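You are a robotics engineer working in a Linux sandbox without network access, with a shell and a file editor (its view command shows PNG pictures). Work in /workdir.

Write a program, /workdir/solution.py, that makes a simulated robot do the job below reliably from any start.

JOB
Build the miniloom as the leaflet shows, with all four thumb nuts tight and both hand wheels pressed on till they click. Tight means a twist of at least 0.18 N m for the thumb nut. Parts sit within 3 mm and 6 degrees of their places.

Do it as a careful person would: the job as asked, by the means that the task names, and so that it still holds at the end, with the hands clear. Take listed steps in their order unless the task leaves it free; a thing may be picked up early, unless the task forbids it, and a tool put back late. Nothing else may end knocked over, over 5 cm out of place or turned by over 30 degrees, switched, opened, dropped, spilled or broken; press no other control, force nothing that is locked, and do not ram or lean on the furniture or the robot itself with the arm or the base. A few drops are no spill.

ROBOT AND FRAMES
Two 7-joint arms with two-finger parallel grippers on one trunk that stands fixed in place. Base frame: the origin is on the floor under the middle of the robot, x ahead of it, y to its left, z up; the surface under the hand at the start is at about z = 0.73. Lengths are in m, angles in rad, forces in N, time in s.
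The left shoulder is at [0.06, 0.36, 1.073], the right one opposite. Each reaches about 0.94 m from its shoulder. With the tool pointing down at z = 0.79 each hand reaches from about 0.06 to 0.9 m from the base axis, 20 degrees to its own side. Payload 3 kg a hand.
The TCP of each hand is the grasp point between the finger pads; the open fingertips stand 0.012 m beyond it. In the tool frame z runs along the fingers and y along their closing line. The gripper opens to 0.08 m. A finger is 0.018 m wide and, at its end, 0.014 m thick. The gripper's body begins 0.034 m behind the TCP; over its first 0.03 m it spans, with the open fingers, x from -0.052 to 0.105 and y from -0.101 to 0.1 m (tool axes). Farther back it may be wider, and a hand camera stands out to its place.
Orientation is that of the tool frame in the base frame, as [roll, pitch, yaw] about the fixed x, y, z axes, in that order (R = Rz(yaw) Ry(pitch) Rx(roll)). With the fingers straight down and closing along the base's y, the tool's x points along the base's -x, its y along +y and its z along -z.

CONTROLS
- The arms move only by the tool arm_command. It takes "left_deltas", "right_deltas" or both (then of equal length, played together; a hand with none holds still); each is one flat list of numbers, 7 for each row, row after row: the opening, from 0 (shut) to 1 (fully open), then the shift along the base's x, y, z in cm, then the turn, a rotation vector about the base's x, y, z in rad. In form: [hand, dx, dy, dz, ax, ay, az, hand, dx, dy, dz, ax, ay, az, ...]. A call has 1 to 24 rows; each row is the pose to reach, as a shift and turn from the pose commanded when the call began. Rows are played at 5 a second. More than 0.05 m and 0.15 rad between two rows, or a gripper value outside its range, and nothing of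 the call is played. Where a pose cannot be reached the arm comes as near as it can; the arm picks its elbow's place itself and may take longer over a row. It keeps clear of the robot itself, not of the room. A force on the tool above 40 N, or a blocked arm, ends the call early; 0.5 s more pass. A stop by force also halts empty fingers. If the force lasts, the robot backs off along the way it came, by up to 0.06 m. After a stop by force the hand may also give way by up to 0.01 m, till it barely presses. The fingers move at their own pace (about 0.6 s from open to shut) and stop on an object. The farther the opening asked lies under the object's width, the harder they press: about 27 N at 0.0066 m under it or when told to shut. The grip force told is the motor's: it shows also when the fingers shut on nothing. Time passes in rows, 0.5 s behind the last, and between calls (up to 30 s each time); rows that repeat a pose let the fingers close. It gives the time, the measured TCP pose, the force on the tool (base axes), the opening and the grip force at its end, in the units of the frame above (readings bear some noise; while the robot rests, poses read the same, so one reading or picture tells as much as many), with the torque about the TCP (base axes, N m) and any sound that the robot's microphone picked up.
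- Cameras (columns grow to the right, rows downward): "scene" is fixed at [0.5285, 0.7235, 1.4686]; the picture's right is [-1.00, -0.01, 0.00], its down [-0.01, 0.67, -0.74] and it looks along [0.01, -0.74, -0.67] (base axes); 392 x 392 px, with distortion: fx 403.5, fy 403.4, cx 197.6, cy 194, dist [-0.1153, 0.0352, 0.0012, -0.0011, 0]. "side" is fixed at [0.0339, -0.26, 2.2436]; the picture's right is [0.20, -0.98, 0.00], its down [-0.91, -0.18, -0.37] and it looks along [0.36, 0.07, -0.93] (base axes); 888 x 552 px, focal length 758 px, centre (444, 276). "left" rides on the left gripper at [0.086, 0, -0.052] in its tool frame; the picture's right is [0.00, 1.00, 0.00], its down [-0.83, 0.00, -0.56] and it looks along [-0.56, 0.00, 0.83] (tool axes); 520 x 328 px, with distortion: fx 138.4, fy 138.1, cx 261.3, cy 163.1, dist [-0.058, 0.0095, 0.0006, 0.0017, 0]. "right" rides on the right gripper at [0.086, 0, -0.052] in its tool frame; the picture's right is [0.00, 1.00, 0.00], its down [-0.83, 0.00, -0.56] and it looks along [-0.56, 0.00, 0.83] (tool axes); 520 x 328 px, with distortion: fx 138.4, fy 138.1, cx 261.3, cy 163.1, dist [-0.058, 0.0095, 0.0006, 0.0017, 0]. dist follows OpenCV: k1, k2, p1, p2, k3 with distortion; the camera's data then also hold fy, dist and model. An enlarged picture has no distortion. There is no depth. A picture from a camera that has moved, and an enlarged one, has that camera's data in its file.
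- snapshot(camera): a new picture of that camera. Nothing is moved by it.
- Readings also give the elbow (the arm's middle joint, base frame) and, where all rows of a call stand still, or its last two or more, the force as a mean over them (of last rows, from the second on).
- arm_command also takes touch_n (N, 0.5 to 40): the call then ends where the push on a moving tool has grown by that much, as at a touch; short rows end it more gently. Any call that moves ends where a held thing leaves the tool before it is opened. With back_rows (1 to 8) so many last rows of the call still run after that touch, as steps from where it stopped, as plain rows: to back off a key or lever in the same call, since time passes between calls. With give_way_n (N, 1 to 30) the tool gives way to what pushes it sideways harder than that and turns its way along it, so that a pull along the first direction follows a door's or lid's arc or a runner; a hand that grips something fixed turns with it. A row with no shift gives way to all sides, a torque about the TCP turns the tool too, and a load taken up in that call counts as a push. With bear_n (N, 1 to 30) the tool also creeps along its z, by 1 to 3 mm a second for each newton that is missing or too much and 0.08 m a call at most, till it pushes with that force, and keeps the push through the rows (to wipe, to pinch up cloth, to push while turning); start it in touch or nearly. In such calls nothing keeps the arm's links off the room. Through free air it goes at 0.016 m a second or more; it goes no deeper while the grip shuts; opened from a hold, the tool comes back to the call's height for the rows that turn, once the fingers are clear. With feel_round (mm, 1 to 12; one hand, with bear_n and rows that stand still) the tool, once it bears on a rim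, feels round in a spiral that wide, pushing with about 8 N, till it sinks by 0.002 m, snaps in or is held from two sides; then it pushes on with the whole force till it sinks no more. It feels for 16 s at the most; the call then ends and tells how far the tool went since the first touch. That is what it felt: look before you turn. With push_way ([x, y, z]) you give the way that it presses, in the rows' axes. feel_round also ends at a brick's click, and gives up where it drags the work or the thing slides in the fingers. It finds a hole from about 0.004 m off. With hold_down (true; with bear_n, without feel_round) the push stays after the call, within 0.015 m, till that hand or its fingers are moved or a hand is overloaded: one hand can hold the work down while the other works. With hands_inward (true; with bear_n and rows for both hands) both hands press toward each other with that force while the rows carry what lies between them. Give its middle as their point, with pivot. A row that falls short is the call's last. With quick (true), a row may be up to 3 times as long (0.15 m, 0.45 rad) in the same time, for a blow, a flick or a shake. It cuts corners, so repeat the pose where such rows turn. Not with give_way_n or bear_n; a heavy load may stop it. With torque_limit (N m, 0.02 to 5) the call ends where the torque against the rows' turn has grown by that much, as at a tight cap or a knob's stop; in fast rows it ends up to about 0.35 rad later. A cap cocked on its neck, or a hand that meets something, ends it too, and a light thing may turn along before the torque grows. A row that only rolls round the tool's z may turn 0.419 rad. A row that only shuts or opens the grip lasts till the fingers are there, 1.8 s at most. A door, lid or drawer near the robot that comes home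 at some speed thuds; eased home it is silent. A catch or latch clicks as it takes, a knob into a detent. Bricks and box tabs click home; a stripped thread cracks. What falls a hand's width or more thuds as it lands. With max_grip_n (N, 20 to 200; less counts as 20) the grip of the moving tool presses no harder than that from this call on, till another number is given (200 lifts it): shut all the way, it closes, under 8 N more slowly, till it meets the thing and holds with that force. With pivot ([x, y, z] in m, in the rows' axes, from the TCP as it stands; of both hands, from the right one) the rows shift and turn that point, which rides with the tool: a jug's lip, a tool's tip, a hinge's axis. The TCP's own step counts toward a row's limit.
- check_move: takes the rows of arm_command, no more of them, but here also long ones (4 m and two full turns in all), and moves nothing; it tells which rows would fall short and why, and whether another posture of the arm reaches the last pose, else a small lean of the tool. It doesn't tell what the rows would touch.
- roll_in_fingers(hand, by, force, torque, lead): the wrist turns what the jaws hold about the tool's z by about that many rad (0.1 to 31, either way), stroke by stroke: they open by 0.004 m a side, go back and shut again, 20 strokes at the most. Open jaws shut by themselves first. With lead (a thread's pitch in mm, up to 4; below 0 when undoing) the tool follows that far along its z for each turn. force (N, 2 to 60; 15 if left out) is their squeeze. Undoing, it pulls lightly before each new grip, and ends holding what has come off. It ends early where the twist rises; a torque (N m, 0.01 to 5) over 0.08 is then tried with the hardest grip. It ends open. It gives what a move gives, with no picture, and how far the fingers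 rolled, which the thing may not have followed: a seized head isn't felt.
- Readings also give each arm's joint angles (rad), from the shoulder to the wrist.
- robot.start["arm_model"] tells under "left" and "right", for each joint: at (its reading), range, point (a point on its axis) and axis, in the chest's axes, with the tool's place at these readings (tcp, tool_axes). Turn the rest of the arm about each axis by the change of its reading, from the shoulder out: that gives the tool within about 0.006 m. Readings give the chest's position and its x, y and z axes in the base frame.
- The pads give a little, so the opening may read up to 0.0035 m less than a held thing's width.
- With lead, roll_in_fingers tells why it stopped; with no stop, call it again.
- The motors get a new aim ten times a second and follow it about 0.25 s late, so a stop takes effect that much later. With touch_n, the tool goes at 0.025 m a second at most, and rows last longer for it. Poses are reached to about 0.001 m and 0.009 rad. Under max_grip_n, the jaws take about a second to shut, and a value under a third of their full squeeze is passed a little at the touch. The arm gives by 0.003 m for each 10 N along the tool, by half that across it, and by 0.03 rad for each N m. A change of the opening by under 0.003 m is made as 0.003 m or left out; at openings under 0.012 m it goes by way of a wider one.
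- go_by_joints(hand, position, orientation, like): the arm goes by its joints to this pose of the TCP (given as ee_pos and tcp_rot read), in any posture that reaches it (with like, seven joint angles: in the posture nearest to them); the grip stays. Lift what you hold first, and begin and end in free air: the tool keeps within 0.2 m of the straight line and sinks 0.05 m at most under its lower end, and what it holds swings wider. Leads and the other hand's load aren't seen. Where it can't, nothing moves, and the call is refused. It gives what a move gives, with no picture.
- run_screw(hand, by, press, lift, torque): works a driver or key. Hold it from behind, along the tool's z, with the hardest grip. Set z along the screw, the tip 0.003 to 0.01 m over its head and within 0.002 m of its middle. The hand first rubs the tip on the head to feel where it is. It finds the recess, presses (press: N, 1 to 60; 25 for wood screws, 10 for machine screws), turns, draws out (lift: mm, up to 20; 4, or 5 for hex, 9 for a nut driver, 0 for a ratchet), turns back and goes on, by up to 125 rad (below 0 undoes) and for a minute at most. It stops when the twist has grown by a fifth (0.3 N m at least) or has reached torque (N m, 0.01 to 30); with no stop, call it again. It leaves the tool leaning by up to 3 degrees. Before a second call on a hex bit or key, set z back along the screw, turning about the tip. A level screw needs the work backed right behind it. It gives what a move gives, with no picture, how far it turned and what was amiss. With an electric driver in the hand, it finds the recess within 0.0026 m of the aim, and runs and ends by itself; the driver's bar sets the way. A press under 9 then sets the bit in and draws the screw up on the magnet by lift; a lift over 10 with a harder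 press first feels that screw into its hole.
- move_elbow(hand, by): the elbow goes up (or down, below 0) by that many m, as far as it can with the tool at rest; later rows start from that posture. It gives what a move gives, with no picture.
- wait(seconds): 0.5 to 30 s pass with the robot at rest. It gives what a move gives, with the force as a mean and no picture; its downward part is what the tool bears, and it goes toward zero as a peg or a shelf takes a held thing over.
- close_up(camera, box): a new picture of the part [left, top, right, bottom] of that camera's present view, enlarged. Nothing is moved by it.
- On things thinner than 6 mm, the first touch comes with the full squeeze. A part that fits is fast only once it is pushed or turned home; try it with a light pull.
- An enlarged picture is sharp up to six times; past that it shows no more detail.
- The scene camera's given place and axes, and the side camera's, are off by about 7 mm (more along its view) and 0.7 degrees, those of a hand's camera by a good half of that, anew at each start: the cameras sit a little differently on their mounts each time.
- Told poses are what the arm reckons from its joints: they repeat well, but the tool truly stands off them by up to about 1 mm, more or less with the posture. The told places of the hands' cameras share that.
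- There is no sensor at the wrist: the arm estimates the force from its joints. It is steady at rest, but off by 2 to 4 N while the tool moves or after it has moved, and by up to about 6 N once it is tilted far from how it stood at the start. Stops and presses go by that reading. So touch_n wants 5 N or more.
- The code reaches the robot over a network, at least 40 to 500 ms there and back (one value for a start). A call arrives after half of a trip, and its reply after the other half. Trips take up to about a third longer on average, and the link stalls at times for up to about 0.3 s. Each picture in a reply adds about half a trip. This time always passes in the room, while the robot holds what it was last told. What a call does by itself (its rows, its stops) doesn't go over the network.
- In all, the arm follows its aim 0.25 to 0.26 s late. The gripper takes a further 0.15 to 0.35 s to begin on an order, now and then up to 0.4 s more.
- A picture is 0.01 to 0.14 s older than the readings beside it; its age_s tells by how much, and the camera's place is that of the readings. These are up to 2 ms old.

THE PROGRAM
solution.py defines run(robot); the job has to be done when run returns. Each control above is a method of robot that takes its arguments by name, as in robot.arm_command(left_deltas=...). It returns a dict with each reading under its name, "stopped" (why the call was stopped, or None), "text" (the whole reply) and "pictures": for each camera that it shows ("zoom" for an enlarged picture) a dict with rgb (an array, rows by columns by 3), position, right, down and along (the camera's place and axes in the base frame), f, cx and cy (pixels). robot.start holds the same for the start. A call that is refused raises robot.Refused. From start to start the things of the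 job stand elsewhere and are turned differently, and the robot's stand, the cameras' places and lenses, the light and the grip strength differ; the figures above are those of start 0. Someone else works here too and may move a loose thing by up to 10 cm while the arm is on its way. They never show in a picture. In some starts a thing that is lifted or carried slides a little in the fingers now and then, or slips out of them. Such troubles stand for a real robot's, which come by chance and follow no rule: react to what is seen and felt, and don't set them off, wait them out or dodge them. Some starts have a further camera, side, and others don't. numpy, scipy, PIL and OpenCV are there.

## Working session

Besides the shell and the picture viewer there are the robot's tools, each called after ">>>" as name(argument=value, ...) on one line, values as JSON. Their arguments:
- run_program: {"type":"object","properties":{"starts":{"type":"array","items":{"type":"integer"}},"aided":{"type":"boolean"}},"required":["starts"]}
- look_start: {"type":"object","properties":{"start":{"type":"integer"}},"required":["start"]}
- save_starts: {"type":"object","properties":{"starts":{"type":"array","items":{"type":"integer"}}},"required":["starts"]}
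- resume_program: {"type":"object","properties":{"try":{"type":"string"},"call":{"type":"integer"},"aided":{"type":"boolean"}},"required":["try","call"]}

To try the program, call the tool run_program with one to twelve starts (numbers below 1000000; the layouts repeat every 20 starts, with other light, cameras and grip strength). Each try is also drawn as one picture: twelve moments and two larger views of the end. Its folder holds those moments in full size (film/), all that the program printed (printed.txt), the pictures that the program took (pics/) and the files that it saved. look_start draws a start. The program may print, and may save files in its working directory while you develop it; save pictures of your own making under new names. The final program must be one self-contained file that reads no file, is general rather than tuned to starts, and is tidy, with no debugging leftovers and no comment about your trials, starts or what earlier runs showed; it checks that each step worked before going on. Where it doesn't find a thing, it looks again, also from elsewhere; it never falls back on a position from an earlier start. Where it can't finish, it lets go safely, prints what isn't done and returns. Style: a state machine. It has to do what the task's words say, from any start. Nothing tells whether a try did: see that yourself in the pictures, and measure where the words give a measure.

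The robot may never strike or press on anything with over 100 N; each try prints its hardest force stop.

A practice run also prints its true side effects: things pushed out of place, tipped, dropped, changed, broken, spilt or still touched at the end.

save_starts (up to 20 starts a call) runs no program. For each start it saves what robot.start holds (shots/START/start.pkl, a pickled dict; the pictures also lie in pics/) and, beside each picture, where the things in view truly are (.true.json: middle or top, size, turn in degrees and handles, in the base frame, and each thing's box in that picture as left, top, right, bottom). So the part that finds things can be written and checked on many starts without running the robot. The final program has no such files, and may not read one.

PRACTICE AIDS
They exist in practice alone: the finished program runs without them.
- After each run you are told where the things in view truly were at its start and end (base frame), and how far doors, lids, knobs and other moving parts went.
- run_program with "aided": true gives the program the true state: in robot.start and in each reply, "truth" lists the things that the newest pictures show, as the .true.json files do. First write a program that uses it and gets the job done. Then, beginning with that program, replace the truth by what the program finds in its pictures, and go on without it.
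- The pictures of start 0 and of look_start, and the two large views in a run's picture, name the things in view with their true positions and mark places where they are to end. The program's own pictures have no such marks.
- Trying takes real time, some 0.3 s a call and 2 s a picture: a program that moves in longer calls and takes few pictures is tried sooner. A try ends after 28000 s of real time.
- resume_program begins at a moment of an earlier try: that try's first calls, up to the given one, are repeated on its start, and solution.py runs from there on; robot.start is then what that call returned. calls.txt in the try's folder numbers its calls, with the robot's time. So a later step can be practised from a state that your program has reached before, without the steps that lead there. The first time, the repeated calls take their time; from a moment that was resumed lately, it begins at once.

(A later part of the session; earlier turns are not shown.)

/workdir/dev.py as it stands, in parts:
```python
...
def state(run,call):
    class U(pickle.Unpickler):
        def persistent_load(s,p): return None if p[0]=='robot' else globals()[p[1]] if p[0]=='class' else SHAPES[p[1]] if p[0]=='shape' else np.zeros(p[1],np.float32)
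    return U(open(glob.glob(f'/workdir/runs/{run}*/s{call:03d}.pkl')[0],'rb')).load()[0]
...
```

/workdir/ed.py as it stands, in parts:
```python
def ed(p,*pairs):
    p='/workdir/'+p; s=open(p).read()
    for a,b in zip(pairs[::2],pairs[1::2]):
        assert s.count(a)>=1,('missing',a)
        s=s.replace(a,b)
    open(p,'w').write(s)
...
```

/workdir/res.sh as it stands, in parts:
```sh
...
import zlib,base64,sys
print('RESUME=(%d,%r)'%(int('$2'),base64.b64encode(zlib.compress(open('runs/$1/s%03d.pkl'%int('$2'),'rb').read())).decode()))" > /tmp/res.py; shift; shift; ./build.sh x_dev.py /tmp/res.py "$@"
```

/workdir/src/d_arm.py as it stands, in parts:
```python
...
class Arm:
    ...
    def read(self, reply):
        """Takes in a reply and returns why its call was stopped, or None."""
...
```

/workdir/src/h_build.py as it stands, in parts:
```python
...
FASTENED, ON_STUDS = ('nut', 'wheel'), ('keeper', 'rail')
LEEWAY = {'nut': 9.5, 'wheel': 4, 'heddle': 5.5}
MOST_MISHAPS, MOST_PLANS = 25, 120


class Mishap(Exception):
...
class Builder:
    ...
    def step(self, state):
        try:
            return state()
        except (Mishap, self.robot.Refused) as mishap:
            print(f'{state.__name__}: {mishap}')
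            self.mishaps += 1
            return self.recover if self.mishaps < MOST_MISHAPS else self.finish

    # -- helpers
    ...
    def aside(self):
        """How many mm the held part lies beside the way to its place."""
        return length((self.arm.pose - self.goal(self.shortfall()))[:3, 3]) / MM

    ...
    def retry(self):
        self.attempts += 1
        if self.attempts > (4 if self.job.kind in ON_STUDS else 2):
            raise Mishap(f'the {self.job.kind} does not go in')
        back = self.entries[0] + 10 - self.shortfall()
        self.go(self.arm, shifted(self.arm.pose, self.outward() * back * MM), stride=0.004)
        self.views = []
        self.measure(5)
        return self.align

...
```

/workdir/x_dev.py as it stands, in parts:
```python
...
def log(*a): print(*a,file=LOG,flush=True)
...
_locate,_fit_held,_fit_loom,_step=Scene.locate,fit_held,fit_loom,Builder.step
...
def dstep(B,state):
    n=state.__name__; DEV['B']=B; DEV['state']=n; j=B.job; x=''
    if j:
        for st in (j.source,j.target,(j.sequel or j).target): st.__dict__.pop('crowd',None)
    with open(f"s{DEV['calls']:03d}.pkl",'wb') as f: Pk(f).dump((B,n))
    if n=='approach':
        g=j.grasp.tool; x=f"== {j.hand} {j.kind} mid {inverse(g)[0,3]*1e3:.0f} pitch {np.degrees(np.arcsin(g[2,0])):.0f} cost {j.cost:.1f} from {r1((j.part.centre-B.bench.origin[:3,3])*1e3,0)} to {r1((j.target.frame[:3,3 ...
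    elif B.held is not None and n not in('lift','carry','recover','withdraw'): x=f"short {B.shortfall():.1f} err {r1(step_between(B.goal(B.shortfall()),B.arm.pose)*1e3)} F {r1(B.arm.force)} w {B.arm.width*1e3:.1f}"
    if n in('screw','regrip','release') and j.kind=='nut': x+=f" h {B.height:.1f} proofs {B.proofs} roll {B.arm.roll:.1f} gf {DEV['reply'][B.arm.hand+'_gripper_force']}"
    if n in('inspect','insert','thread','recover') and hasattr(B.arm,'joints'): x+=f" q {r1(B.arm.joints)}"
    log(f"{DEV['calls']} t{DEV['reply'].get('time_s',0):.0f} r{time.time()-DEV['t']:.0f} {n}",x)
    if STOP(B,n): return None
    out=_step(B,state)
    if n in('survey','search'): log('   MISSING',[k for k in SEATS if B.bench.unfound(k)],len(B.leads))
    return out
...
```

```bash
cd /workdir && cat ed.py && python3 - <<'E'
import re
p='src/h_build.py'; s=open(p).read()
s=s.replace("""        except (Mishap, self.robot.Refused) as mishap:
            print(f'{state.__name__}: {mishap}')
            self.mishaps += 1
            return self.recover if self.mishaps < MOST_MISHAPS else self.finish
""","""        except (Mishap, self.robot.Refused) + MISRECKONINGS as mishap:
            print(f'{state.__name__}: {mishap}')
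            self.mishaps += 1
            if state == self.finish:
                return None
            return self.recover if self.mishaps < MOST_MISHAPS else self.finish
""")
s=s.replace("""MOST_MISHAPS, MOST_PLANS = 25, 120
""","""MOST_MISHAPS, MOST_PLANS = 25, 120
MISRECKONINGS = (ArithmeticError, AttributeError, LookupError, TypeError, ValueError)
""")
s=s.replace("if self.attempts > (4 if self.job.kind in ON_STUDS else 2):","if self.attempts > (4 if self.job.kind in ON_STUDS else 3):")
open(p,'w').write(s)
p='x_dev.py'; s=open(p).read()
s=s.replace("""    out=_step(B,state)
""","""    def guarded():
        try: return state()
        except MISRECKONINGS:
            import traceback; log('   CRASH',traceback.format_exc()); print('CRASH'); raise
    guarded.__name__=n
    out=_step(B,state if n=='finish' else guarded)
""")
open(p,'w').write(s)
E
grep -n "aside() >" src/h_build.py; ./build.sh x_dev.py
```

```text
def ed(p,*pairs):
    p='/workdir/'+p; s=open(p).read()
    for a,b in zip(pairs[::2],pairs[1::2]):
        assert s.count(a)>=1,('missing',a)
        s=s.replace(a,b)
    open(p,'w').write(s)
def sub(p,start,end,new):
    p='/workdir/'+p; s=open(p).read(); i=s.index(start); j=s.index(end,i+1) if end else len(s)
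    open(p,'w').write(s[:i]+new+s[j:])
513:        if self.aside() > 3:
517:        if not -4 < self.height < max(depth, 0) + leeway or self.aside() > 3.5 + self.attempts + 2 * (kind == 'heddle'):
```

```bash
cd /workdir && python3 -c "
from ed import *
ed('src/h_build.py','self.aside() > 3.5 + self.attempts + 2','self.aside() > 3.5 + self.attempts / 2 + 2')" && ./build.sh x_dev.py && df -h /workdir | tail -1
```

```text
/dev/vda        252G  5.5G   76G   7% /
```

>>> run_program(starts=[123,127,143,147,120,121,122,124,125,126,128,131])

```text
start 123: the program ran to its end; ended at 1419 s after 774 calls; force stops 0; side effects: none; picture: runs/034_start123/film.png
truly, at the start (base frame, m): side frame middle [0.43, 0.245, 0.79], turned -90.0 degrees; keeper strip middle [0.423, 0.294, 0.735], turned -88.0 degrees; cross rail middle [0.42, 0.349, 0.736], turned 2.0 degrees; loom beam middle [0.523, 0.418, 0.743], turned -87.0 degrees; heddle block middle [0.229, 0.077, 0.76], turned -54.0 degrees; side frame middle [0.43, -0.115, 0.79], turned -90.0 degrees; keeper strip middle [0.389, -0.167, 0.735], turned -91.0 degrees; cross rail middle [0.383, -0.217, 0.736], turned -7.0 degrees; loom beam middle [0.524, -0.287, 0.743], turned -90.0 degrees; heddle block middle [0.245, -0.237, 0.76], turned -139.0 degrees; stretcher middle [0.43, 0.468, 0.747], turned 0.0 degrees; small heddle middle [0.43, -0.338, 0.773], turned 0.0 degrees; thumb nut middle [0.226, 0.2, 0.736], turned 171.0 degrees; thumb nut middle [0.26, 0.314, 0.736], turned 122.0 degrees; hand wheel middle [0.25, 0.44, 0.761], turned 90.0 degrees; thumb nut middle [0.326, -0.284, 0.736], turned 105.0 degrees
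truly, at the end (base frame, m): side frame middle [0.405, 0.155, 0.794], turned -90.0 degrees; keeper strip middle [0.404, 0.154, 0.821], turned 90.0 degrees; cross rail middle [0.297, 0.065, 0.832], turned -90.0 degrees; loom beam middle [0.34, 0.058, 0.795], turned 1.0 degrees; heddle block middle [0.213, 0.071, 0.76], turned 180.0 degrees; side frame middle [0.406, -0.024, 0.794], turned -90.0 degrees; keeper strip middle [0.406, -0.025, 0.821], turned 90.0 degrees; cross rail middle [0.513, 0.067, 0.832], turned 91.0 degrees; loom beam middle [0.47, 0.06, 0.795], turned 0.0 degrees; heddle block middle [0.245, -0.237, 0.76], turned -139.0 degrees; stretcher middle [0.405, 0.065, 0.775], turned -90.0 degrees; small heddle middle [0.465, -0.338, 0.773], turned 0.0 degrees; thumb nut middle [0.297, 0.155, 0.844], turned 43.0 degrees; thumb nut middle [0.298, -0.025, 0.844], turned -38.0 degrees; hand wheel middle [0.341, -0.045, 0.795], turned 1.0 degrees; thumb nut middle [0.513, 0.155, 0.844], turned 117.0 degrees
approach: stopped in row 7 (right hand): the arm was blocked (forearm on something outside); the commanded pose is now the measured one
insert: the wheel has turned too far in the fingers
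carry: the arm fell short
carry: the arm fell short
carry: the arm fell short
not fitted: wheel, block, block, heddle

start 127: the program ran to its end; ended at 1678 s after 863 calls; force stops 1, the hardest at 40 N; side effects: none; picture: runs/034_start127/film.png
truly, at the start (base frame, m): side frame middle [0.43, 0.145, 0.79], turned -90.0 degrees; keeper strip middle [0.508, 0.194, 0.735], turned 92.0 degrees; cross rail middle [0.435, 0.257, 0.736], turned 4.0 degrees; loom beam middle [0.469, 0.327, 0.743], turned -78.0 degrees; heddle block middle [0.25, 0.292, 0.76], turned -166.0 degrees; side frame middle [0.43, -0.215, 0.79], turned -90.0 degrees; keeper strip middle [0.4, -0.265, 0.735], turned -87.0 degrees; cross rail middle [0.413, -0.536, 0.736], turned 164.0 degrees; loom beam middle [0.438, -0.385, 0.743], turned -91.0 degrees; heddle block middle [0.393, -0.325, 0.76], turned 170.0 degrees; stretcher middle [0.473, 0.394, 0.745], turned 2.0 degrees; small heddle middle [0.43, -0.438, 0.773], turned 0.0 degrees; thumb nut middle [0.23, 0.075, 0.736], turned 68.0 degrees; thumb nut middle [0.305, 0.104, 0.736], turned -80.0 degrees; hand wheel middle [0.25, 0.34, 0.761], turned 90.0 degrees; thumb nut middle [0.215, -0.219, 0.736], turned 29.0 degrees
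truly, at the end (base frame, m): side frame middle [0.406, 0.058, 0.794], turned -90.0 degrees; keeper strip middle [0.406, 0.058, 0.821], turned -90.0 degrees; cross rail middle [0.299, -0.032, 0.832], turned -90.0 degrees; loom beam middle [0.341, -0.038, 0.795], turned 0.0 degrees; heddle block middle [0.406, -0.122, 0.847], turned -90.0 degrees; side frame middle [0.406, -0.122, 0.794], turned -90.0 degrees; keeper strip middle [0.406, -0.122, 0.821], turned 90.0 degrees; cross rail middle [0.514, -0.031, 0.832], turned 90.0 degrees; loom beam middle [0.471, -0.037, 0.795], turned 0.0 degrees; heddle block middle [0.407, 0.058, 0.847], turned -90.0 degrees; stretcher middle [0.406, -0.032, 0.775], turned 90.0 degrees; small heddle middle [0.406, -0.031, 0.841], turned 90.0 degrees; thumb nut middle [0.514, 0.058, 0.844], turned -20.0 degrees; thumb nut middle [0.514, -0.122, 0.844], turned 168.0 degrees; hand wheel middle [0.47, -0.141, 0.795], turned 0.0 degrees; thumb nut middle [0.298, 0.058, 0.844], turned 118.0 degrees
approach: the arm fell short
lift: stopped in row 6 (right hand): the held thing left the tool; the commanded pose is now the measured one
The miniloom is built.

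start 143: the program ran to its end; ended at 2393 s after 1014 calls; force stops 6, the hardest at 58 N; side effects: none; picture: runs/034_start143/film.png
truly, at the start (base frame, m): side frame middle [0.43, 0.245, 0.79], turned -90.0 degrees; keeper strip middle [0.423, 0.294, 0.735], turned -88.0 degrees; cross rail middle [0.42, 0.349, 0.736], turned 2.0 degrees; loom beam middle [0.524, 0.418, 0.743], turned -87.0 degrees; heddle block middle [0.229, 0.077, 0.76], turned -54.0 degrees; side frame middle [0.43, -0.115, 0.79], turned -90.0 degrees; keeper strip middle [0.389, -0.168, 0.735], turned -91.0 degrees; cross rail middle [0.383, -0.217, 0.736], turned -7.0 degrees; loom beam middle [0.524, -0.287, 0.743], turned -90.0 degrees; heddle block middle [0.245, -0.237, 0.76], turned -139.0 degrees; stretcher middle [0.43, 0.468, 0.747], turned 0.0 degrees; small heddle middle [0.43, -0.338, 0.773], turned 0.0 degrees; thumb nut middle [0.226, 0.2, 0.736], turned 171.0 degrees; thumb nut middle [0.26, 0.314, 0.736], turned 122.0 degrees; hand wheel middle [0.25, 0.44, 0.761], turned 90.0 degrees; thumb nut middle [0.326, -0.284, 0.736], turned 105.0 degrees
truly, at the end (base frame, m): side frame middle [0.395, 0.158, 0.794], turned -95.0 degrees; keeper strip middle [0.395, 0.158, 0.821], turned 85.0 degrees; cross rail middle [0.286, 0.077, 0.839], turned -91.0 degrees; loom beam middle [0.328, 0.068, 0.802], turned 0.0 degrees; heddle block middle [0.198, 0.152, 0.738], turned 75.0 degrees; side frame middle [0.392, -0.025, 0.807], turned -95.0 degrees; keeper strip middle [0.391, -0.023, 0.834], turned 85.0 degrees; cross rail middle [0.501, 0.059, 0.839], turned 89.0 degrees; loom beam middle [0.458, 0.057, 0.802], turned 0.0 degrees; heddle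 block middle [0.245, -0.237, 0.76], turned -139.0 degrees; stretcher middle [0.393, 0.067, 0.782], turned -91.0 degrees; small heddle middle [0.43, -0.338, 0.773], turned 0.0 degrees; thumb nut middle [0.226, 0.2, 0.736], turned 171.0 degrees; thumb nut middle [0.284, -0.013, 0.863], turned -63.0 degrees; hand wheel middle [0.25, 0.44, 0.761], turned 90.0 degrees; thumb nut middle [0.326, -0.284, 0.736], turned 105.0 degrees
regrip: row 1 steps farther than a row can; nothing moved
sight: the loom is not where it was
withdraw: stopped in row 3 (right hand): the held thing left the tool; the commanded pose is now the measured one
sight: the loom is not where it was
sight: the loom is not where it was
align: the loom is not where it was
withdraw: stopped in row 4 (right hand): the held thing left the tool; the commanded pose is now the measured one
grasp: the nut is not in the fingers
approach: stopped in row 5 (right hand): the force on the tool passed its limit at 58 N (the readings are from after the stop); the commanded pose is now the measured one
approach: stopped in row 5 (right hand): the force on the tool passed its limit at 48 N (the readings are from after the stop); the commanded pose is now the measured one
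approach: stopped in row 6 (left hand): the force on the tool passed its limit at 43 N (the readings are from after the stop); the commanded pose is now the measured one
approach: stopped in row 5 (left hand): the force on the tool passed its limit at 44 N (the readings are from after the stop); the commanded pose is now the measured one
approach: stopped in row 5 (right hand): the force on the tool passed its limit at 57 N (the readings are from after the stop); the commanded pose is now the measured one
sight: the loom is not where it was
sight: the loom is not where it was
sight: the loom is not where it was
sight: the loom is not where it was
carry: stopped in row 6 (right hand): the held thing left the tool; the commanded pose is now the measured one
sight: the loom is not where it was
sight: the loom is not where it was
retry: the loom is not where it was
sight: the loom is not where it was
sight: the loom is not where it was
align: the loom is not where it was
align: stopped in row 6 (right hand): the force on the tool passed its limit at 49 N (the readings are from after the stop); the commanded pose is now the measured one
not fitted: nut, nut, nut, nut, wheel, wheel, block, block, heddle

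start 147: the program ran to its end; ended at 1794 s after 923 calls; force stops 0; side effects: none; picture: runs/034_start147/film.png
truly, at the start (base frame, m): side frame middle [0.43, 0.145, 0.79], turned -90.0 degrees; keeper strip middle [0.508, 0.194, 0.735], turned 92.0 degrees; cross rail middle [0.435, 0.257, 0.736], turned 4.0 degrees; loom beam middle [0.469, 0.327, 0.743], turned -78.0 degrees; heddle block middle [0.25, 0.292, 0.76], turned -166.0 degrees; side frame middle [0.43, -0.215, 0.79], turned -90.0 degrees; keeper strip middle [0.4, -0.265, 0.735], turned -87.0 degrees; cross rail middle [0.413, -0.536, 0.736], turned 164.0 degrees; loom beam middle [0.438, -0.385, 0.743], turned -91.0 degrees; heddle block middle [0.393, -0.325, 0.76], turned 170.0 degrees; stretcher middle [0.473, 0.394, 0.745], turned 2.0 degrees; small heddle middle [0.43, -0.438, 0.773], turned 0.0 degrees; thumb nut middle [0.23, 0.075, 0.736], turned 68.0 degrees; thumb nut middle [0.305, 0.104, 0.736], turned -80.0 degrees; hand wheel middle [0.25, 0.34, 0.761], turned 90.0 degrees; thumb nut middle [0.215, -0.219, 0.736], turned 29.0 degrees
truly, at the end (base frame, m): side frame middle [0.404, 0.06, 0.794], turned -87.0 degrees; keeper strip middle [0.404, 0.06, 0.821], turned -87.0 degrees; cross rail middle [0.3, -0.034, 0.832], turned -88.0 degrees; loom beam middle [0.343, -0.038, 0.795], turned 3.0 degrees; heddle block middle [0.412, -0.12, 0.847], turned 93.0 degrees; side frame middle [0.412, -0.12, 0.794], turned -88.0 degrees; keeper strip middle [0.412, -0.119, 0.821], turned 92.0 degrees; cross rail middle [0.516, -0.026, 0.832], turned 93.0 degrees; loom beam middle [0.474, -0.032, 0.795], turned 3.0 degrees; heddle block middle [0.404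, 0.06, 0.847], turned -87.0 degrees; stretcher middle [0.408, -0.03, 0.775], turned 92.0 degrees; small heddle middle [0.408, -0.029, 0.841], turned 93.0 degrees; thumb nut middle [0.512, 0.065, 0.844], turned -44.0 degrees; thumb nut middle [0.52, -0.115, 0.844], turned 136.0 degrees; hand wheel middle [0.349, -0.141, 0.795], turned 3.0 degrees; thumb nut middle [0.304, -0.124, 0.844], turned -53.0 degrees
check: the nut is not where it was put
The miniloom is built.

start 120: the program ran to its end; ended at 1096 s after 559 calls; force stops 0; side effects: none; picture: runs/034_start120/film.png
truly, at the start (base frame, m): side frame middle [0.68, 0.045, 0.79], turned -90.0 degrees; keeper strip middle [0.691, 0.092, 0.735], turned -87.0 degrees; cross rail middle [0.703, 0.141, 0.736], turned 1.0 degrees; loom beam middle [0.703, 0.22, 0.743], turned -97.0 degrees; heddle block middle [0.602, 0.313, 0.76], turned -46.0 degrees; side frame middle [0.68, -0.315, 0.79], turned -90.0 degrees; keeper strip middle [0.657, -0.391, 0.735], turned 79.0 degrees; cross rail middle [0.752, -0.667, 0.736], turned 151.0 degrees; loom beam middle [0.679, -0.475, 0.743], turned -101.0 degrees; heddle block middle [0.505, -0.469, 0.76], turned 53.0 degrees; stretcher middle [0.68, 0.268, 0.747], turned 0.0 degrees; small heddle middle [0.68, -0.538, 0.773], turned 0.0 degrees; thumb nut middle [0.473, -0.066, 0.736], turned -161.0 degrees; thumb nut middle [0.481, -0.122, 0.736], turned -179.0 degrees; hand wheel middle [0.5, 0.24, 0.761], turned 90.0 degrees; thumb nut middle [0.498, -0.61, 0.736], turned -148.0 degrees
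truly, at the end (base frame, m): side frame middle [0.655, -0.045, 0.794], turned -90.0 degrees; keeper strip middle [0.656, -0.045, 0.821], turned -90.0 degrees; cross rail middle [0.762, -0.135, 0.832], turned 89.0 degrees; loom beam middle [0.589, -0.141, 0.795], turned -1.0 degrees; heddle block middle [0.602, 0.313, 0.76], turned -46.0 degrees; side frame middle [0.654, -0.224, 0.794], turned -90.0 degrees; keeper strip middle [0.654, -0.225, 0.821], turned 90.0 degrees; cross rail middle [0.547, -0.134, 0.832], turned -91.0 degrees; loom beam middle [0.719, -0.142, 0.795], turned 0.0 degrees; heddle block middle [0.505, -0.469, 0.76], turned 53.0 degrees; stretcher middle [0.655, -0.135, 0.775], turned -90.0 degrees; small heddle middle [0.761, -0.538, 0.772], turned 0.0 degrees; thumb nut middle [0.762, -0.225, 0.844], turned -64.0 degrees; thumb nut middle [0.499, -0.271, 0.736], turned -148.0 degrees; hand wheel middle [0.5, 0.24, 0.761], turned 90.0 degrees; thumb nut middle [0.547, -0.044, 0.844], turned 176.0 degrees
grasp: the hand touched something over the keeper
set_down: something is in the way of the nut
set_down: something is in the way of the nut
set_down: something is in the way of the nut
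set_down: something is in the way of the nut
carry: the arm fell short
not fitted: nut, wheel, wheel, block, block, heddle

start 121: the program ran to its end; ended at 1531 s after 831 calls; force stops 0; side effects: none; picture: runs/034_start121/film.png
truly, at the start (base frame, m): side frame middle [0.63, 0.145, 0.79], turned -90.0 degrees; keeper strip middle [0.674, 0.423, 0.735], turned 103.0 degrees; cross rail middle [0.727, 0.193, 0.736], turned -2.0 degrees; loom beam middle [0.68, 0.305, 0.743], turned -90.0 degrees; heddle block middle [0.604, 0.108, 0.76], turned -84.0 degrees; side frame middle [0.63, -0.215, 0.79], turned -90.0 degrees; keeper strip middle [0.61, -0.271, 0.735], turned -88.0 degrees; cross rail middle [0.687, -0.542, 0.736], turned -29.0 degrees; loom beam middle [0.658, -0.36, 0.743], turned -75.0 degrees; heddle block middle [0.437, -0.498, 0.76], turned 160.0 degrees; stretcher middle [0.63, 0.368, 0.747], turned 0.0 degrees; small heddle middle [0.63, -0.438, 0.773], turned 0.0 degrees; thumb nut middle [0.501, 0.328, 0.736], turned 81.0 degrees; thumb nut middle [0.511, 0.407, 0.736], turned 59.0 degrees; hand wheel middle [0.45, 0.34, 0.761], turned 90.0 degrees; thumb nut middle [0.497, -0.578, 0.736], turned -83.0 degrees
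truly, at the end (base frame, m): side frame middle [0.606, 0.063, 0.794], turned 88.0 degrees; keeper strip middle [0.606, 0.063, 0.821], turned -92.0 degrees; cross rail middle [0.495, -0.024, 0.832], turned 88.0 degrees; loom beam middle [0.538, -0.032, 0.795], turned -2.0 degrees; heddle block middle [0.606, 0.063, 0.847], turned -92.0 degrees; side frame middle [0.6, -0.117, 0.794], turned -92.0 degrees; keeper strip middle [0.601, -0.117, 0.821], turned -92.0 degrees; cross rail middle [0.712, -0.03, 0.832], turned -92.0 degrees; loom beam middle [0.668, -0.035, 0.795], turned -2.0 degrees; heddle block middle [0.601, -0.117, 0.847], turned 88.0 degrees; stretcher middle [0.603, -0.027, 0.775], turned -92.0 degrees; small heddle middle [0.604, -0.026, 0.841], turned 88.0 degrees; thumb nut middle [0.498, 0.066, 0.844], turned -18.0 degrees; thumb nut middle [0.714, 0.059, 0.844], turned -41.0 degrees; hand wheel middle [0.535, -0.135, 0.795], turned -1.0 degrees; thumb nut middle [0.492, -0.114, 0.844], turned 91.0 degrees
lift: stopped in row 6 (right hand): the held thing left the tool; the commanded pose is now the measured one
The miniloom is built.

start 122: the program ran to its end; ended at 1595 s after 761 calls; force stops 0; side effects: none; picture: runs/034_start122/film.png
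truly, at the start (base frame, m): side frame middle [0.53, 0.045, 0.79], turned -90.0 degrees; keeper strip middle [0.508, 0.103, 0.735], turned -83.0 degrees; cross rail middle [0.592, 0.158, 0.736], turned -1.0 degrees; loom beam middle [0.5, 0.217, 0.743], turned -88.0 degrees; heddle block middle [0.388, 0.3, 0.76], turned -155.0 degrees; side frame middle [0.53, -0.315, 0.79], turned -90.0 degrees; keeper strip middle [0.442, -0.361, 0.735], turned -89.0 degrees; cross rail middle [0.485, -0.419, 0.736], turned 174.0 degrees; loom beam middle [0.524, -0.48, 0.743], turned -90.0 degrees; heddle block middle [0.343, -0.152, 0.76], turned 164.0 degrees; stretcher middle [0.53, 0.268, 0.747], turned 0.0 degrees; small heddle middle [0.53, -0.538, 0.773], turned 0.0 degrees; thumb nut middle [0.319, 0.113, 0.736], turned -13.0 degrees; thumb nut middle [0.332, -0.038, 0.736], turned -44.0 degrees; hand wheel middle [0.35, 0.24, 0.761], turned 90.0 degrees; thumb nut middle [0.688, -0.433, 0.736], turned -17.0 degrees
truly, at the end (base frame, m): side frame middle [0.506, -0.037, 0.794], turned -90.0 degrees; keeper strip middle [0.505, -0.038, 0.821], turned -90.0 degrees; cross rail middle [0.614, -0.127, 0.832], turned -90.0 degrees; loom beam middle [0.442, -0.134, 0.795], turned 0.0 degrees; heddle block middle [0.507, -0.218, 0.847], turned 90.0 degrees; side frame middle [0.507, -0.217, 0.794], turned -90.0 degrees; keeper strip middle [0.507, -0.218, 0.821], turned -90.0 degrees; cross rail middle [0.398, -0.128, 0.832], turned -90.0 degrees; loom beam middle [0.571, -0.132, 0.795], turned 0.0 degrees; heddle block middle [0.505, -0.037, 0.847], turned -90.0 degrees; stretcher middle [0.506, -0.127, 0.775], turned -90.0 degrees; small heddle middle [0.507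, -0.127, 0.841], turned 90.0 degrees; thumb nut middle [0.398, -0.038, 0.844], turned 13.0 degrees; thumb nut middle [0.614, -0.037, 0.844], turned -61.0 degrees; hand wheel middle [0.571, -0.236, 0.795], turned 0.0 degrees; thumb nut middle [0.615, -0.217, 0.844], turned 137.0 degrees
The miniloom is built.

start 124: the program ran to its end; ended at 1615 s after 877 calls; force stops 0; side effects: none; picture: runs/034_start124/film.png
truly, at the start (base frame, m): side frame middle [0.58, 0.145, 0.79], turned -90.0 degrees; keeper strip middle [0.593, 0.102, 0.735], turned -92.0 degrees; cross rail middle [0.691, 0.254, 0.736], turned -6.0 degrees; loom beam middle [0.552, 0.32, 0.743], turned -95.0 degrees; heddle block middle [0.375, 0.055, 0.76], turned 108.0 degrees; side frame middle [0.58, -0.215, 0.79], turned -90.0 degrees; keeper strip middle [0.583, -0.275, 0.735], turned -82.0 degrees; cross rail middle [0.572, -0.334, 0.736], turned 0.0 degrees; loom beam middle [0.603, -0.39, 0.743], turned -85.0 degrees; heddle block middle [0.375, -0.139, 0.76], turned -28.0 degrees; stretcher middle [0.58, 0.368, 0.747], turned 0.0 degrees; small heddle middle [0.58, -0.438, 0.773], turned 0.0 degrees; thumb nut middle [0.743, 0.173, 0.736], turned 102.0 degrees; thumb nut middle [0.445, 0.401, 0.736], turned 167.0 degrees; hand wheel middle [0.4, 0.34, 0.761], turned 90.0 degrees; thumb nut middle [0.376, 0.01, 0.736], turned 68.0 degrees
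truly, at the end (base frame, m): side frame middle [0.555, -0.113, 0.794], turned -89.0 degrees; keeper strip middle [0.553, 0.067, 0.821], turned 91.0 degrees; cross rail middle [0.446, -0.024, 0.832], turned -89.0 degrees; loom beam middle [0.489, -0.03, 0.795], turned 1.0 degrees; heddle block middle [0.553, 0.067, 0.847], turned -89.0 degrees; side frame middle [0.553, 0.067, 0.794], turned -89.0 degrees; keeper strip middle [0.556, -0.113, 0.821], turned -89.0 degrees; cross rail middle [0.662, -0.021, 0.832], turned -89.0 degrees; loom beam middle [0.619, -0.028, 0.795], turned 1.0 degrees; heddle block middle [0.555, -0.112, 0.847], turned -89.0 degrees; stretcher middle [0.554, -0.023, 0.775], turned -89.0 degrees; small heddle middle [0.554, -0.023, 0.841], turned 91.0 degrees; thumb nut middle [0.447, -0.115, 0.844], turned -8.0 degrees; thumb nut middle [0.445, 0.066, 0.844], turned 37.0 degrees; hand wheel middle [0.491, -0.133, 0.795], turned -179.0 degrees; thumb nut middle [0.661, 0.068, 0.844], turned -57.0 degrees
grasp: the hand touched something over the keeper
The miniloom is built.

start 125: the program ran to its end; ended at 1823 s after 771 calls; force stops 0; side effects: none; picture: runs/034_start125/film.png
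truly, at the start (base frame, m): side frame middle [0.68, 0.095, 0.79], turned -90.0 degrees; keeper strip middle [0.631, 0.149, 0.735], turned -91.0 degrees; cross rail middle [0.707, 0.193, 0.736], turned 0.0 degrees; loom beam middle [0.689, 0.266, 0.743], turned -92.0 degrees; heddle block middle [0.469, -0.102, 0.76], turned 28.0 degrees; side frame middle [0.68, -0.265, 0.79], turned -90.0 degrees; keeper strip middle [0.68, -0.32, 0.735], turned -90.0 degrees; cross rail middle [0.661, -0.359, 0.736], turned -1.0 degrees; loom beam middle [0.647, -0.424, 0.743], turned -91.0 degrees; heddle block middle [0.485, -0.335, 0.76], turned -156.0 degrees; stretcher middle [0.641, 0.348, 0.745], turned -1.0 degrees; small heddle middle [0.68, -0.488, 0.773], turned 0.0 degrees; thumb nut middle [0.502, 0.345, 0.736], turned -152.0 degrees; thumb nut middle [0.473, 0.21, 0.736], turned 110.0 degrees; hand wheel middle [0.5, 0.29, 0.761], turned 90.0 degrees; thumb nut middle [0.625, -0.59, 0.736], turned -114.0 degrees
truly, at the end (base frame, m): side frame middle [0.657, 0.01, 0.794], turned -90.0 degrees; keeper strip middle [0.658, 0.01, 0.821], turned -90.0 degrees; cross rail middle [0.765, -0.08, 0.832], turned -91.0 degrees; loom beam middle [0.592, -0.085, 0.795], turned 0.0 degrees; heddle block middle [0.657, 0.01, 0.847], turned 90.0 degrees; side frame middle [0.656, -0.17, 0.794], turned -91.0 degrees; keeper strip middle [0.656, -0.17, 0.821], turned 89.0 degrees; cross rail middle [0.549, -0.079, 0.832], turned 89.0 degrees; loom beam middle [0.722, -0.086, 0.795], turned -1.0 degrees; heddle block middle [0.656, -0.17, 0.847], turned -91.0 degrees; stretcher middle [0.657, -0.079, 0.775], turned -90.0 degrees; small heddle middle [0.657, -0.08, 0.841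], turned 90.0 degrees; thumb nut middle [0.765, 0.009, 0.844], turned 23.0 degrees; thumb nut middle [0.549, 0.011, 0.844], turned 73.0 degrees; hand wheel middle [0.721, -0.189, 0.795], turned -1.0 degrees; thumb nut middle [0.548, -0.169, 0.844], turned -102.0 degrees
The miniloom is built.

start 126: the program ran to its end; ended at 1621 s after 790 calls; force stops 0; side effects: none; picture: runs/034_start126/film.png
truly, at the start (base frame, m): side frame middle [0.58, 0.145, 0.79], turned -90.0 degrees; keeper strip middle [0.543, 0.203, 0.735], turned -89.0 degrees; cross rail middle [0.59, 0.249, 0.736], turned 4.0 degrees; loom beam middle [0.626, 0.31, 0.743], turned -95.0 degrees; heddle block middle [0.384, 0.075, 0.76], turned 79.0 degrees; side frame middle [0.58, -0.215, 0.79], turned -90.0 degrees; keeper strip middle [0.695, -0.274, 0.735], turned 100.0 degrees; cross rail middle [0.548, -0.586, 0.736], turned 110.0 degrees; loom beam middle [0.532, -0.355, 0.743], turned -95.0 degrees; heddle block middle [0.376, -0.35, 0.76], turned 35.0 degrees; stretcher middle [0.58, 0.368, 0.747], turned 0.0 degrees; small heddle middle [0.58, -0.438, 0.773], turned 0.0 degrees; thumb nut middle [0.384, 0.396, 0.736], turned -128.0 degrees; thumb nut middle [0.411, 0.255, 0.736], turned -52.0 degrees; hand wheel middle [0.4, 0.34, 0.761], turned 90.0 degrees; thumb nut middle [0.471, -0.27, 0.736], turned -162.0 degrees
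truly, at the end (base frame, m): side frame middle [0.558, 0.065, 0.794], turned -91.0 degrees; keeper strip middle [0.558, 0.064, 0.821], turned 89.0 degrees; cross rail middle [0.664, -0.027, 0.832], turned -91.0 degrees; loom beam middle [0.491, -0.03, 0.795], turned -1.0 degrees; heddle block middle [0.559, 0.065, 0.847], turned 89.0 degrees; side frame middle [0.554, -0.115, 0.794], turned -91.0 degrees; keeper strip middle [0.554, -0.114, 0.821], turned 89.0 degrees; cross rail middle [0.448, -0.022, 0.832], turned -92.0 degrees; loom beam middle [0.621, -0.032, 0.795], turned -1.0 degrees; heddle block middle [0.554, -0.115, 0.847], turned 89.0 degrees; stretcher middle [0.556, -0.025, 0.775], turned -91.0 degrees; small heddle middle [0.557, -0.025, 0.841], turned 88.0 degrees; thumb nut middle [0.666, 0.062, 0.844], turned -144.0 degrees; thumb nut middle [0.45, 0.067, 0.844], turned 131.0 degrees; hand wheel middle [0.489, -0.133, 0.795], turned -1.0 degrees; thumb nut middle [0.446, -0.113, 0.844], turned -105.0 degrees
The miniloom is built.

start 128: the program ran to its end; ended at 1879 s after 849 calls; force stops 0; side effects: none; picture: runs/034_start128/film.png
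truly, at the start (base frame, m): side frame middle [0.58, 0.095, 0.79], turned -90.0 degrees; keeper strip middle [0.572, 0.148, 0.735], turned -90.0 degrees; cross rail middle [0.58, 0.202, 0.736], turned 0.0 degrees; loom beam middle [0.596, 0.257, 0.743], turned -84.0 degrees; heddle block middle [0.386, 0.02, 0.76], turned -49.0 degrees; side frame middle [0.58, -0.265, 0.79], turned -90.0 degrees; keeper strip middle [0.57, -0.312, 0.735], turned -91.0 degrees; cross rail middle [0.487, -0.366, 0.736], turned -3.0 degrees; loom beam middle [0.612, -0.436, 0.743], turned -86.0 degrees; heddle block middle [0.374, -0.192, 0.76], turned 34.0 degrees; stretcher middle [0.58, 0.318, 0.747], turned 0.0 degrees; small heddle middle [0.58, -0.488, 0.773], turned 0.0 degrees; thumb nut middle [0.369, -0.09, 0.736], turned 108.0 degrees; thumb nut middle [0.433, 0.201, 0.736], turned -39.0 degrees; hand wheel middle [0.4, 0.29, 0.761], turned 90.0 degrees; thumb nut middle [0.445, -0.428, 0.736], turned -98.0 degrees
truly, at the end (base frame, m): side frame middle [0.546, 0.014, 0.794], turned -89.0 degrees; keeper strip middle [0.546, 0.014, 0.821], turned 91.0 degrees; cross rail middle [0.654, -0.075, 0.832], turned -89.0 degrees; loom beam middle [0.482, -0.084, 0.795], turned 1.0 degrees; heddle block middle [0.546, 0.014, 0.847], turned 91.0 degrees; side frame middle [0.548, -0.166, 0.794], turned -89.0 degrees; keeper strip middle [0.548, -0.166, 0.821], turned 90.0 degrees; cross rail middle [0.438, -0.077, 0.832], turned 91.0 degrees; loom beam middle [0.612, -0.08, 0.795], turned 1.0 degrees; heddle block middle [0.548, -0.166, 0.847], turned -89.0 degrees; stretcher middle [0.547, -0.076, 0.775], turned -89.0 degrees; small heddle middle [0.547, -0.079, 0.841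], turned 91.0 degrees; thumb nut middle [0.654, 0.016, 0.844], turned 138.0 degrees; thumb nut middle [0.438, 0.012, 0.844], turned 156.0 degrees; hand wheel middle [0.484, -0.187, 0.795], turned 179.0 degrees; thumb nut middle [0.656, -0.164, 0.844], turned -134.0 degrees
The miniloom is built.

start 131: the program ran to its end; ended at 1676 s after 871 calls; force stops 0; side effects: none; picture: runs/034_start131/film.png
truly, at the start (base frame, m): side frame middle [0.68, 0.095, 0.79], turned -90.0 degrees; keeper strip middle [0.672, 0.148, 0.735], turned -88.0 degrees; cross rail middle [0.698, 0.194, 0.736], turned 0.0 degrees; loom beam middle [0.692, 0.267, 0.743], turned -88.0 degrees; heddle block middle [0.45, 0.378, 0.76], turned -12.0 degrees; side frame middle [0.68, -0.265, 0.79], turned -90.0 degrees; keeper strip middle [0.661, -0.311, 0.735], turned -94.0 degrees; cross rail middle [0.679, -0.357, 0.736], turned 0.0 degrees; loom beam middle [0.625, -0.4, 0.743], turned -90.0 degrees; heddle block middle [0.465, -0.179, 0.76], turned -48.0 degrees; stretcher middle [0.619, 0.359, 0.745], turned -159.0 degrees; small heddle middle [0.68, -0.488, 0.773], turned 0.0 degrees; thumb nut middle [0.479, -0.052, 0.736], turned 163.0 degrees; thumb nut middle [0.51, 0.21, 0.736], turned 45.0 degrees; hand wheel middle [0.5, 0.29, 0.761], turned 90.0 degrees; thumb nut middle [0.485, 0.041, 0.736], turned 14.0 degrees
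truly, at the end (base frame, m): side frame middle [0.654, 0.012, 0.794], turned -91.0 degrees; keeper strip middle [0.654, 0.012, 0.821], turned -91.0 degrees; cross rail middle [0.76, -0.081, 0.832], turned -91.0 degrees; loom beam middle [0.587, -0.082, 0.795], turned -1.0 degrees; heddle block middle [0.655, 0.012, 0.847], turned -91.0 degrees; side frame middle [0.65, -0.168, 0.794], turned -91.0 degrees; keeper strip middle [0.65, -0.168, 0.821], turned 89.0 degrees; cross rail middle [0.545, -0.076, 0.832], turned 89.0 degrees; loom beam middle [0.718, -0.085, 0.795], turned -1.0 degrees; heddle block middle [0.65, -0.168, 0.847], turned -91.0 degrees; stretcher middle [0.652, -0.078, 0.775], turned 89.0 degrees; small heddle middle [0.653, -0.077, 0.841], turned 89.0 degrees; thumb nut middle [0.758, -0.17, 0.844], turned -119.0 degrees; thumb nut middle [0.546, 0.014, 0.844], turned -131.0 degrees; hand wheel middle [0.586, -0.186, 0.795], turned -1.0 degrees; thumb nut middle [0.762, 0.01, 0.844], turned 54.0 degrees
grasp: the hand touched something over the rail
sight: stopped in row 10 (left hand): the held thing left the tool; the commanded pose is now the measured one
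lift: stopped in row 6 (left hand): the held thing left the tool; the commanded pose is now the measured one
The miniloom is built.
```

```bash
cd /workdir; cat lg.sh f.sh; grep -n "regrip\|screw\|recover\|withdraw" runs/034_start143/log.txt | head -30
```

```text
#!/bin/bash
# lg.sh RUN [from] [to]: condensed log
cd /workdir/runs/$1* ; awk -v a=${2:-0} -v b=${3:-9999} '/^[0-9]/{c=$1} c>=a&&c<=b' log.txt | grep -vE '^[0-9]+ t[0-9]+ r[0-9]+ (plan|grasp|lift|carry|inspect|check|sight|align) ' | sed -E 's/-?0\.0([],])/0\1/g; s/\.0([],])/\1/g; s/, / /g; s/the force on the tool changed by as much.*/touch/' | cut -c1-${W:-170}
#!/bin/bash
# f.sh RUN PATTERN FROM TO [nth]: log lines round a match
L=$(ls -d /workdir/runs/$1*)/log.txt; n=$(grep -n "$2" $L | sed -n "${5:-1}p" | cut -d: -f1); sed -n "$((n+$3)),$((n+$4))p" $L | grep -vE " plan | search |MISSING \[\]| grasp $| lift $| carry $|inspect| check $"| sed -E 's/\.0([],])/\1/g; s/, / /g; s/the force on the tool changed by as much.*/touch/; s/ r[0-9]+ / /' | cut -c1-${W:-150}
241:301 t592 r552 screw short 6.3 err [-0.6, 0.5, 0.0, -3.2, 3.6, -2.9] F [-0.8, -0.5, 1.5] w 25.2 h 6.3 proofs 0 roll 0.3 gf 29.4
242:304 t598 r571 regrip short 5.6 err [0.8, -1.2, 0.0, -0.6, -2.8, -2089.3] F [-1.0, -0.5, -0.4] w 37.2 h 5.9 proofs 0 roll 1.9 gf 0.0
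243:307 t601 r573 recover  q [0.9, 0.0, 0.1, 2.8, -0.3, 0.2, -2.6]
262:332 t647 r625 recover  q [1.0, -0.1, -0.1, 2.7, 0.0, 0.5, -0.6]
263:332 t647 r625 withdraw 
267:333 t649 r633 recover  q [1.1, -0.3, -0.1, 2.6, -0.1, 0.8, -0.6]
402:447 t1009 r966 recover  q [0.6, -0.1, 0.4, 2.7, 0.1, 0.5, -0.6]
403:447 t1009 r966 withdraw 
412:451 t1017 r974 recover  q [0.8, 0.5, 0.3, 2.0, -0.2, 0.8, 1.2]
413:451 t1017 r974 withdraw 
468:503 t1145 r1116 recover  q [1.0, 0.0, -0.1, 2.6, -0.0, 0.5, -2.2]
469:503 t1145 r1116 withdraw 
473:505 t1148 r1127 recover  q [1.1, -0.2, -0.2, 2.6, -0.1, 0.8, -2.2]
516:555 t1281 r1230 recover  q [0.9, 0.0, 0.1, 2.7, -0.0, 0.4, -0.4]
559:604 t1406 r1326 recover  q [0.4, 0.3, 0.1, 2.3, 1.4, 0.4, -2.1]
563:610 t1420 r1339 recover  q [0.4, 0.3, 0.1, 2.3, 1.7, 0.6, 0.7]
568:617 t1438 r1356 recover  q [0.7, 0.9, 0.3, 1.4, -0.8, 1.6, -0.5]
572:622 t1446 r1368 recover  q [0.6, 0.7, 0.4, 1.6, -0.7, 1.4, -0.5]
576:631 t1466 r1384 recover  q [0.3, 0.3, 0.3, 2.3, 1.4, 0.4, 1.0]
591:648 t1504 r1415 recover  q [1.2, 0.0, -0.2, 2.6, -0.0, 0.5, 0.9]
592:648 t1504 r1415 withdraw 
601:652 t1510 r1422 recover  q [1.2, -0.0, -0.3, 2.6, 0.0, 0.5, 0.9]
602:652 t1510 r1422 withdraw 
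629:674 t1554 r1466 recover  q [1.1, -0.0, -0.2, 2.6, -0.0, 0.5, -2.3]
630:674 t1554 r1466 withdraw 
639:678 t1559 r1473 recover  q [1.1, -0.0, -0.1, 2.6, -0.0, 0.5, -2.3]
640:678 t1559 r1473 withdraw 
701:736 t1709 r1617 recover  q [0.7, -0.2, 0.2, 2.7, 1.2, 0.6, -1.9]
830:902 t2170 r2025 recover  q [0.7, 0.3, 0.0, 2.2, -0.0, 0.7, -2.5]
831:902 t2170 r2025 withdraw 
```

```bash
cd /workdir && cat src/d_arm.py
```

```text
# ---------------------------------------------------------------- the arms

SHOULDERS = {'left': np.array([0.06, 0.36, 1.073]), 'right': np.array([0.06, -0.36, 1.073])}
SIDES = {'left': 1, 'right': -1}
PARKED = {'left': pose((0.32, 0.70, 1.12), DOWN), 'right': pose((0.42, -0.56, 1.14), DOWN)}
WRIST_MIDDLE, WRIST_SWING = -0.785, 2.7
FLANGE = 0.207


def reach_margin(hand, tool):
    """How far (m) a tool pose lies inside the arm's reach; the wrist's roll counts 0.1 m a radian."""
    out = (tool[:3, 3] - FLANGE * tool[:3, 2] - SHOULDERS[hand]) @ tool[:3, :3]
    span = np.hypot(out[2], np.hypot(out[0], out[1]) - 0.088)
    roll = wrap(SIDES[hand] * np.arctan2(-out[1], -out[0]) - WRIST_MIDDLE)
    return min(0.71 - span, 0.5 * (span - 0.215), 0.1 * (WRIST_SWING - abs(roll)))


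def eased(hand, tool):
    """The tool pose, or one a little farther out if it is too near to the shoulder."""
    away = unit((carry(tool, -FLANGE * Z) - SHOULDERS[hand]) * (1, 1, 0))
    return shifted(tool, away * max((0, 0.015, 0.03), key=lambda far: min(
        reach_margin(hand, shifted(tool, far * away)), 0) - 0.1 * far))


def lean_and_yaw(hand, tool):
    """Splits a tool pose into a lean and a yaw, the yaw counted the way the wrist can go."""
    along = tool[:3, 2]
    lean = unit(np.cross(-Z, along)) * np.arccos(np.clip(-along[2], -1, 1))
    level = turn(-lean) @ tool[:3, :3] @ DOWN
    out = tool[:3, 3] - FLANGE * along - SHOULDERS[hand]
    middle = np.arctan2(out[1], out[0]) + SIDES[hand] * WRIST_MIDDLE
    return lean, middle + wrap(np.arctan2(level[1, 0], level[0, 0]) - middle)


def between(hand, first, second, stride, swing=0.13):
    """Poses from the first (left out) to the second in even steps."""
    (lean0, yaw0), (lean1, yaw1) = lean_and_yaw(hand, first), lean_and_yaw(hand, second)
    if abs(wrap(yaw1 - yaw0)) < 0.1 and length(second[:2, 3] - first[:2, 3]) < 0.05:
        yaw1 = yaw0 + wrap(yaw1 - yaw0)
    shift = second[:3, 3] - first[:3, 3]
    count = int(np.ceil(max(length(shift) / stride, np.hypot(length(lean1 - lean0), yaw1 - yaw0) / swing, 1e-3)))
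    return [pose(first[:3, 3] + share * shift,
                 turn(lean0 + share * (lean1 - lean0)) @ turn(Z * (yaw0 + share * (yaw1 - yaw0))) @ DOWN)
            for share in np.arange(1, count + 1) / count]


def through(hand, corners, stride, swing=0.13, dwell=0):
    """Even steps through the corners (the first left out), repeating each corner `dwell` times."""
    return [step for first, second in zip(corners, corners[1:])
            for step in between(hand, first, second, stride, swing) + [second] * dwell]


class Arm:
    """One arm with its gripper and camera. Moves count from the measured pose, which evens out sag."""

    def __init__(self, robot, hand):
        self.robot, self.hand = robot, hand
        self.opening, self.mount, self.sounds = FULL_OPENING, np.eye(4), ''
        self.read(robot.start)
        self.lens = View(robot.start['pictures'][hand])
        self.lens_tool = self.pose

    def read(self, reply):
        """Takes in a reply and returns why its call was stopped, or None."""
        self.sounds += ' '.join(line for line in reply['text'].splitlines() if line.startswith('heard'))
        self.joints = np.array(reply[self.hand + '_joint angles'])
        self.roll = SIDES[self.hand] * (WRIST_MIDDLE - self.joints[6])
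        self.pose = pose(reply[self.hand + '_ee_pos'],
                         Rotation.from_euler('xyz', reply[self.hand + '_tcp_rot']).as_matrix())
        self.width = reply[self.hand + '_grip_width']
        self.force, self.torque = (np.array(reply[self.hand + name]) for name in ('_force', '_wrist_torque'))
        return reply.get('stopped')

    def rows(self, origin, poses):
        rows, last = [], np.zeros(3)
        for step in (step_between(origin, target) for target in poses):
            last = min((step[3:] + whole * 2 * np.pi * unit(step[3:]) for whole in (0, -1, 1)),
                       key=lambda rotation: length(rotation - last))
            rows += [self.opening / FULL_OPENING, *(100 * step[:3]), *last]
        return {self.hand + '_deltas': [float(value) for value in rows]}

    def play(self, poses, **options):
        """Runs through the poses and returns why it stopped short, or None."""
        origin = self.pose
        for first in range(0, len(poses), 22):
            batch = poses[first:first + 22]
            stopped = self.read(self.robot.arm_command(**self.rows(origin, batch), **options))
            origin = batch[-1]
            if stopped:
                return stopped
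            if length(step_between(origin, self.pose) * (1, 1, 1, 0.2, 0.2, 0.2)) > 0.025:
                return 'the arm fell short'
        return None

    def move(self, *corners, stride=0.04, **options):
        return self.play(through(self.hand, [self.pose, *corners], stride, dwell=1), **options)

    def twist(self, angle, sink=0.0, swing=0.41, **options):
        """Lowers the upright tool by `sink`, then turns it clockwise as seen from above."""
        steps = np.linspace(0, -angle, int(abs(angle) / swing) + 2)
        return self.play([nudged(self.pose, np.r_[-sink * Z, step * Z]) for step in steps], **options)

    def raise_elbow(self):
        """Brings the elbow back up if it has swung out to the side."""
        if abs(np.sin(self.joints[1]) * np.sin(self.joints[2])) > 0.35:
            with contextlib.suppress(self.robot.Refused):
                self.read(self.robot.move_elbow(hand=self.hand, by=0.4))

    def straighten(self):
        """In free air: untwists the shoulder and the upper arm."""
        self.raise_elbow()
        if abs(self.joints[2]) > 0.4:
            out, like = carry(self.pose, -FLANGE * Z) - SHOULDERS[self.hand], self.joints.copy()
            like[[0, 1, 2, 4]] = -SIDES[self.hand] * np.arctan2(out[1], out[0]), like[1] * np.cos(like[2]), 0, 0
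            with contextlib.suppress(self.robot.Refused):
                self.read(self.robot.go_by_joints(
                    hand=self.hand, position=self.pose[:3, 3].tolist(), like=like.tolist(),
                    orientation=Rotation.from_matrix(self.pose[:3, :3]).as_euler('xyz').tolist()))

    def can_follow(self, corners):
        steps = through(self.hand, [self.pose, *corners], 1.0, 1.2)
        try:
            return 'fall short' not in self.robot.check_move(**self.rows(self.pose, steps[:24]))['text']
        except self.robot.Refused:
            return False

    def grip(self, opening):
        self.opening = min(opening, FULL_OPENING)
        self.play([self.pose] * 4)

    def holds(self, width, or_less=False):
        """Whether the shut fingers stand as far apart as on a thing that many mm wide."""
        return (3 if or_less else width - 4.5) < self.width / MM < width + 2.5 + 3 * or_less

    def window(self, points):
        """The part of the camera's picture that shows the points."""
        pixels = self.lens.project(carry(self.lens_tool @ inverse(self.pose), points))[0]
        size = np.array(self.lens.rgb.shape[1::-1])
        low = np.clip(pixels.min(0) - 12, 0, size - 70)
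        return np.r_[low, np.clip(pixels.max(0) + 12, low + 70, size)]

    def look(self, window):
        picture = self.robot.close_up(camera=self.hand, box=[int(value) for value in window])['pictures']['zoom']
        return View(picture, self.mount, [(fingers(round(self.width / MM)), self.pose), (PALM_BODY, self.pose)])
```

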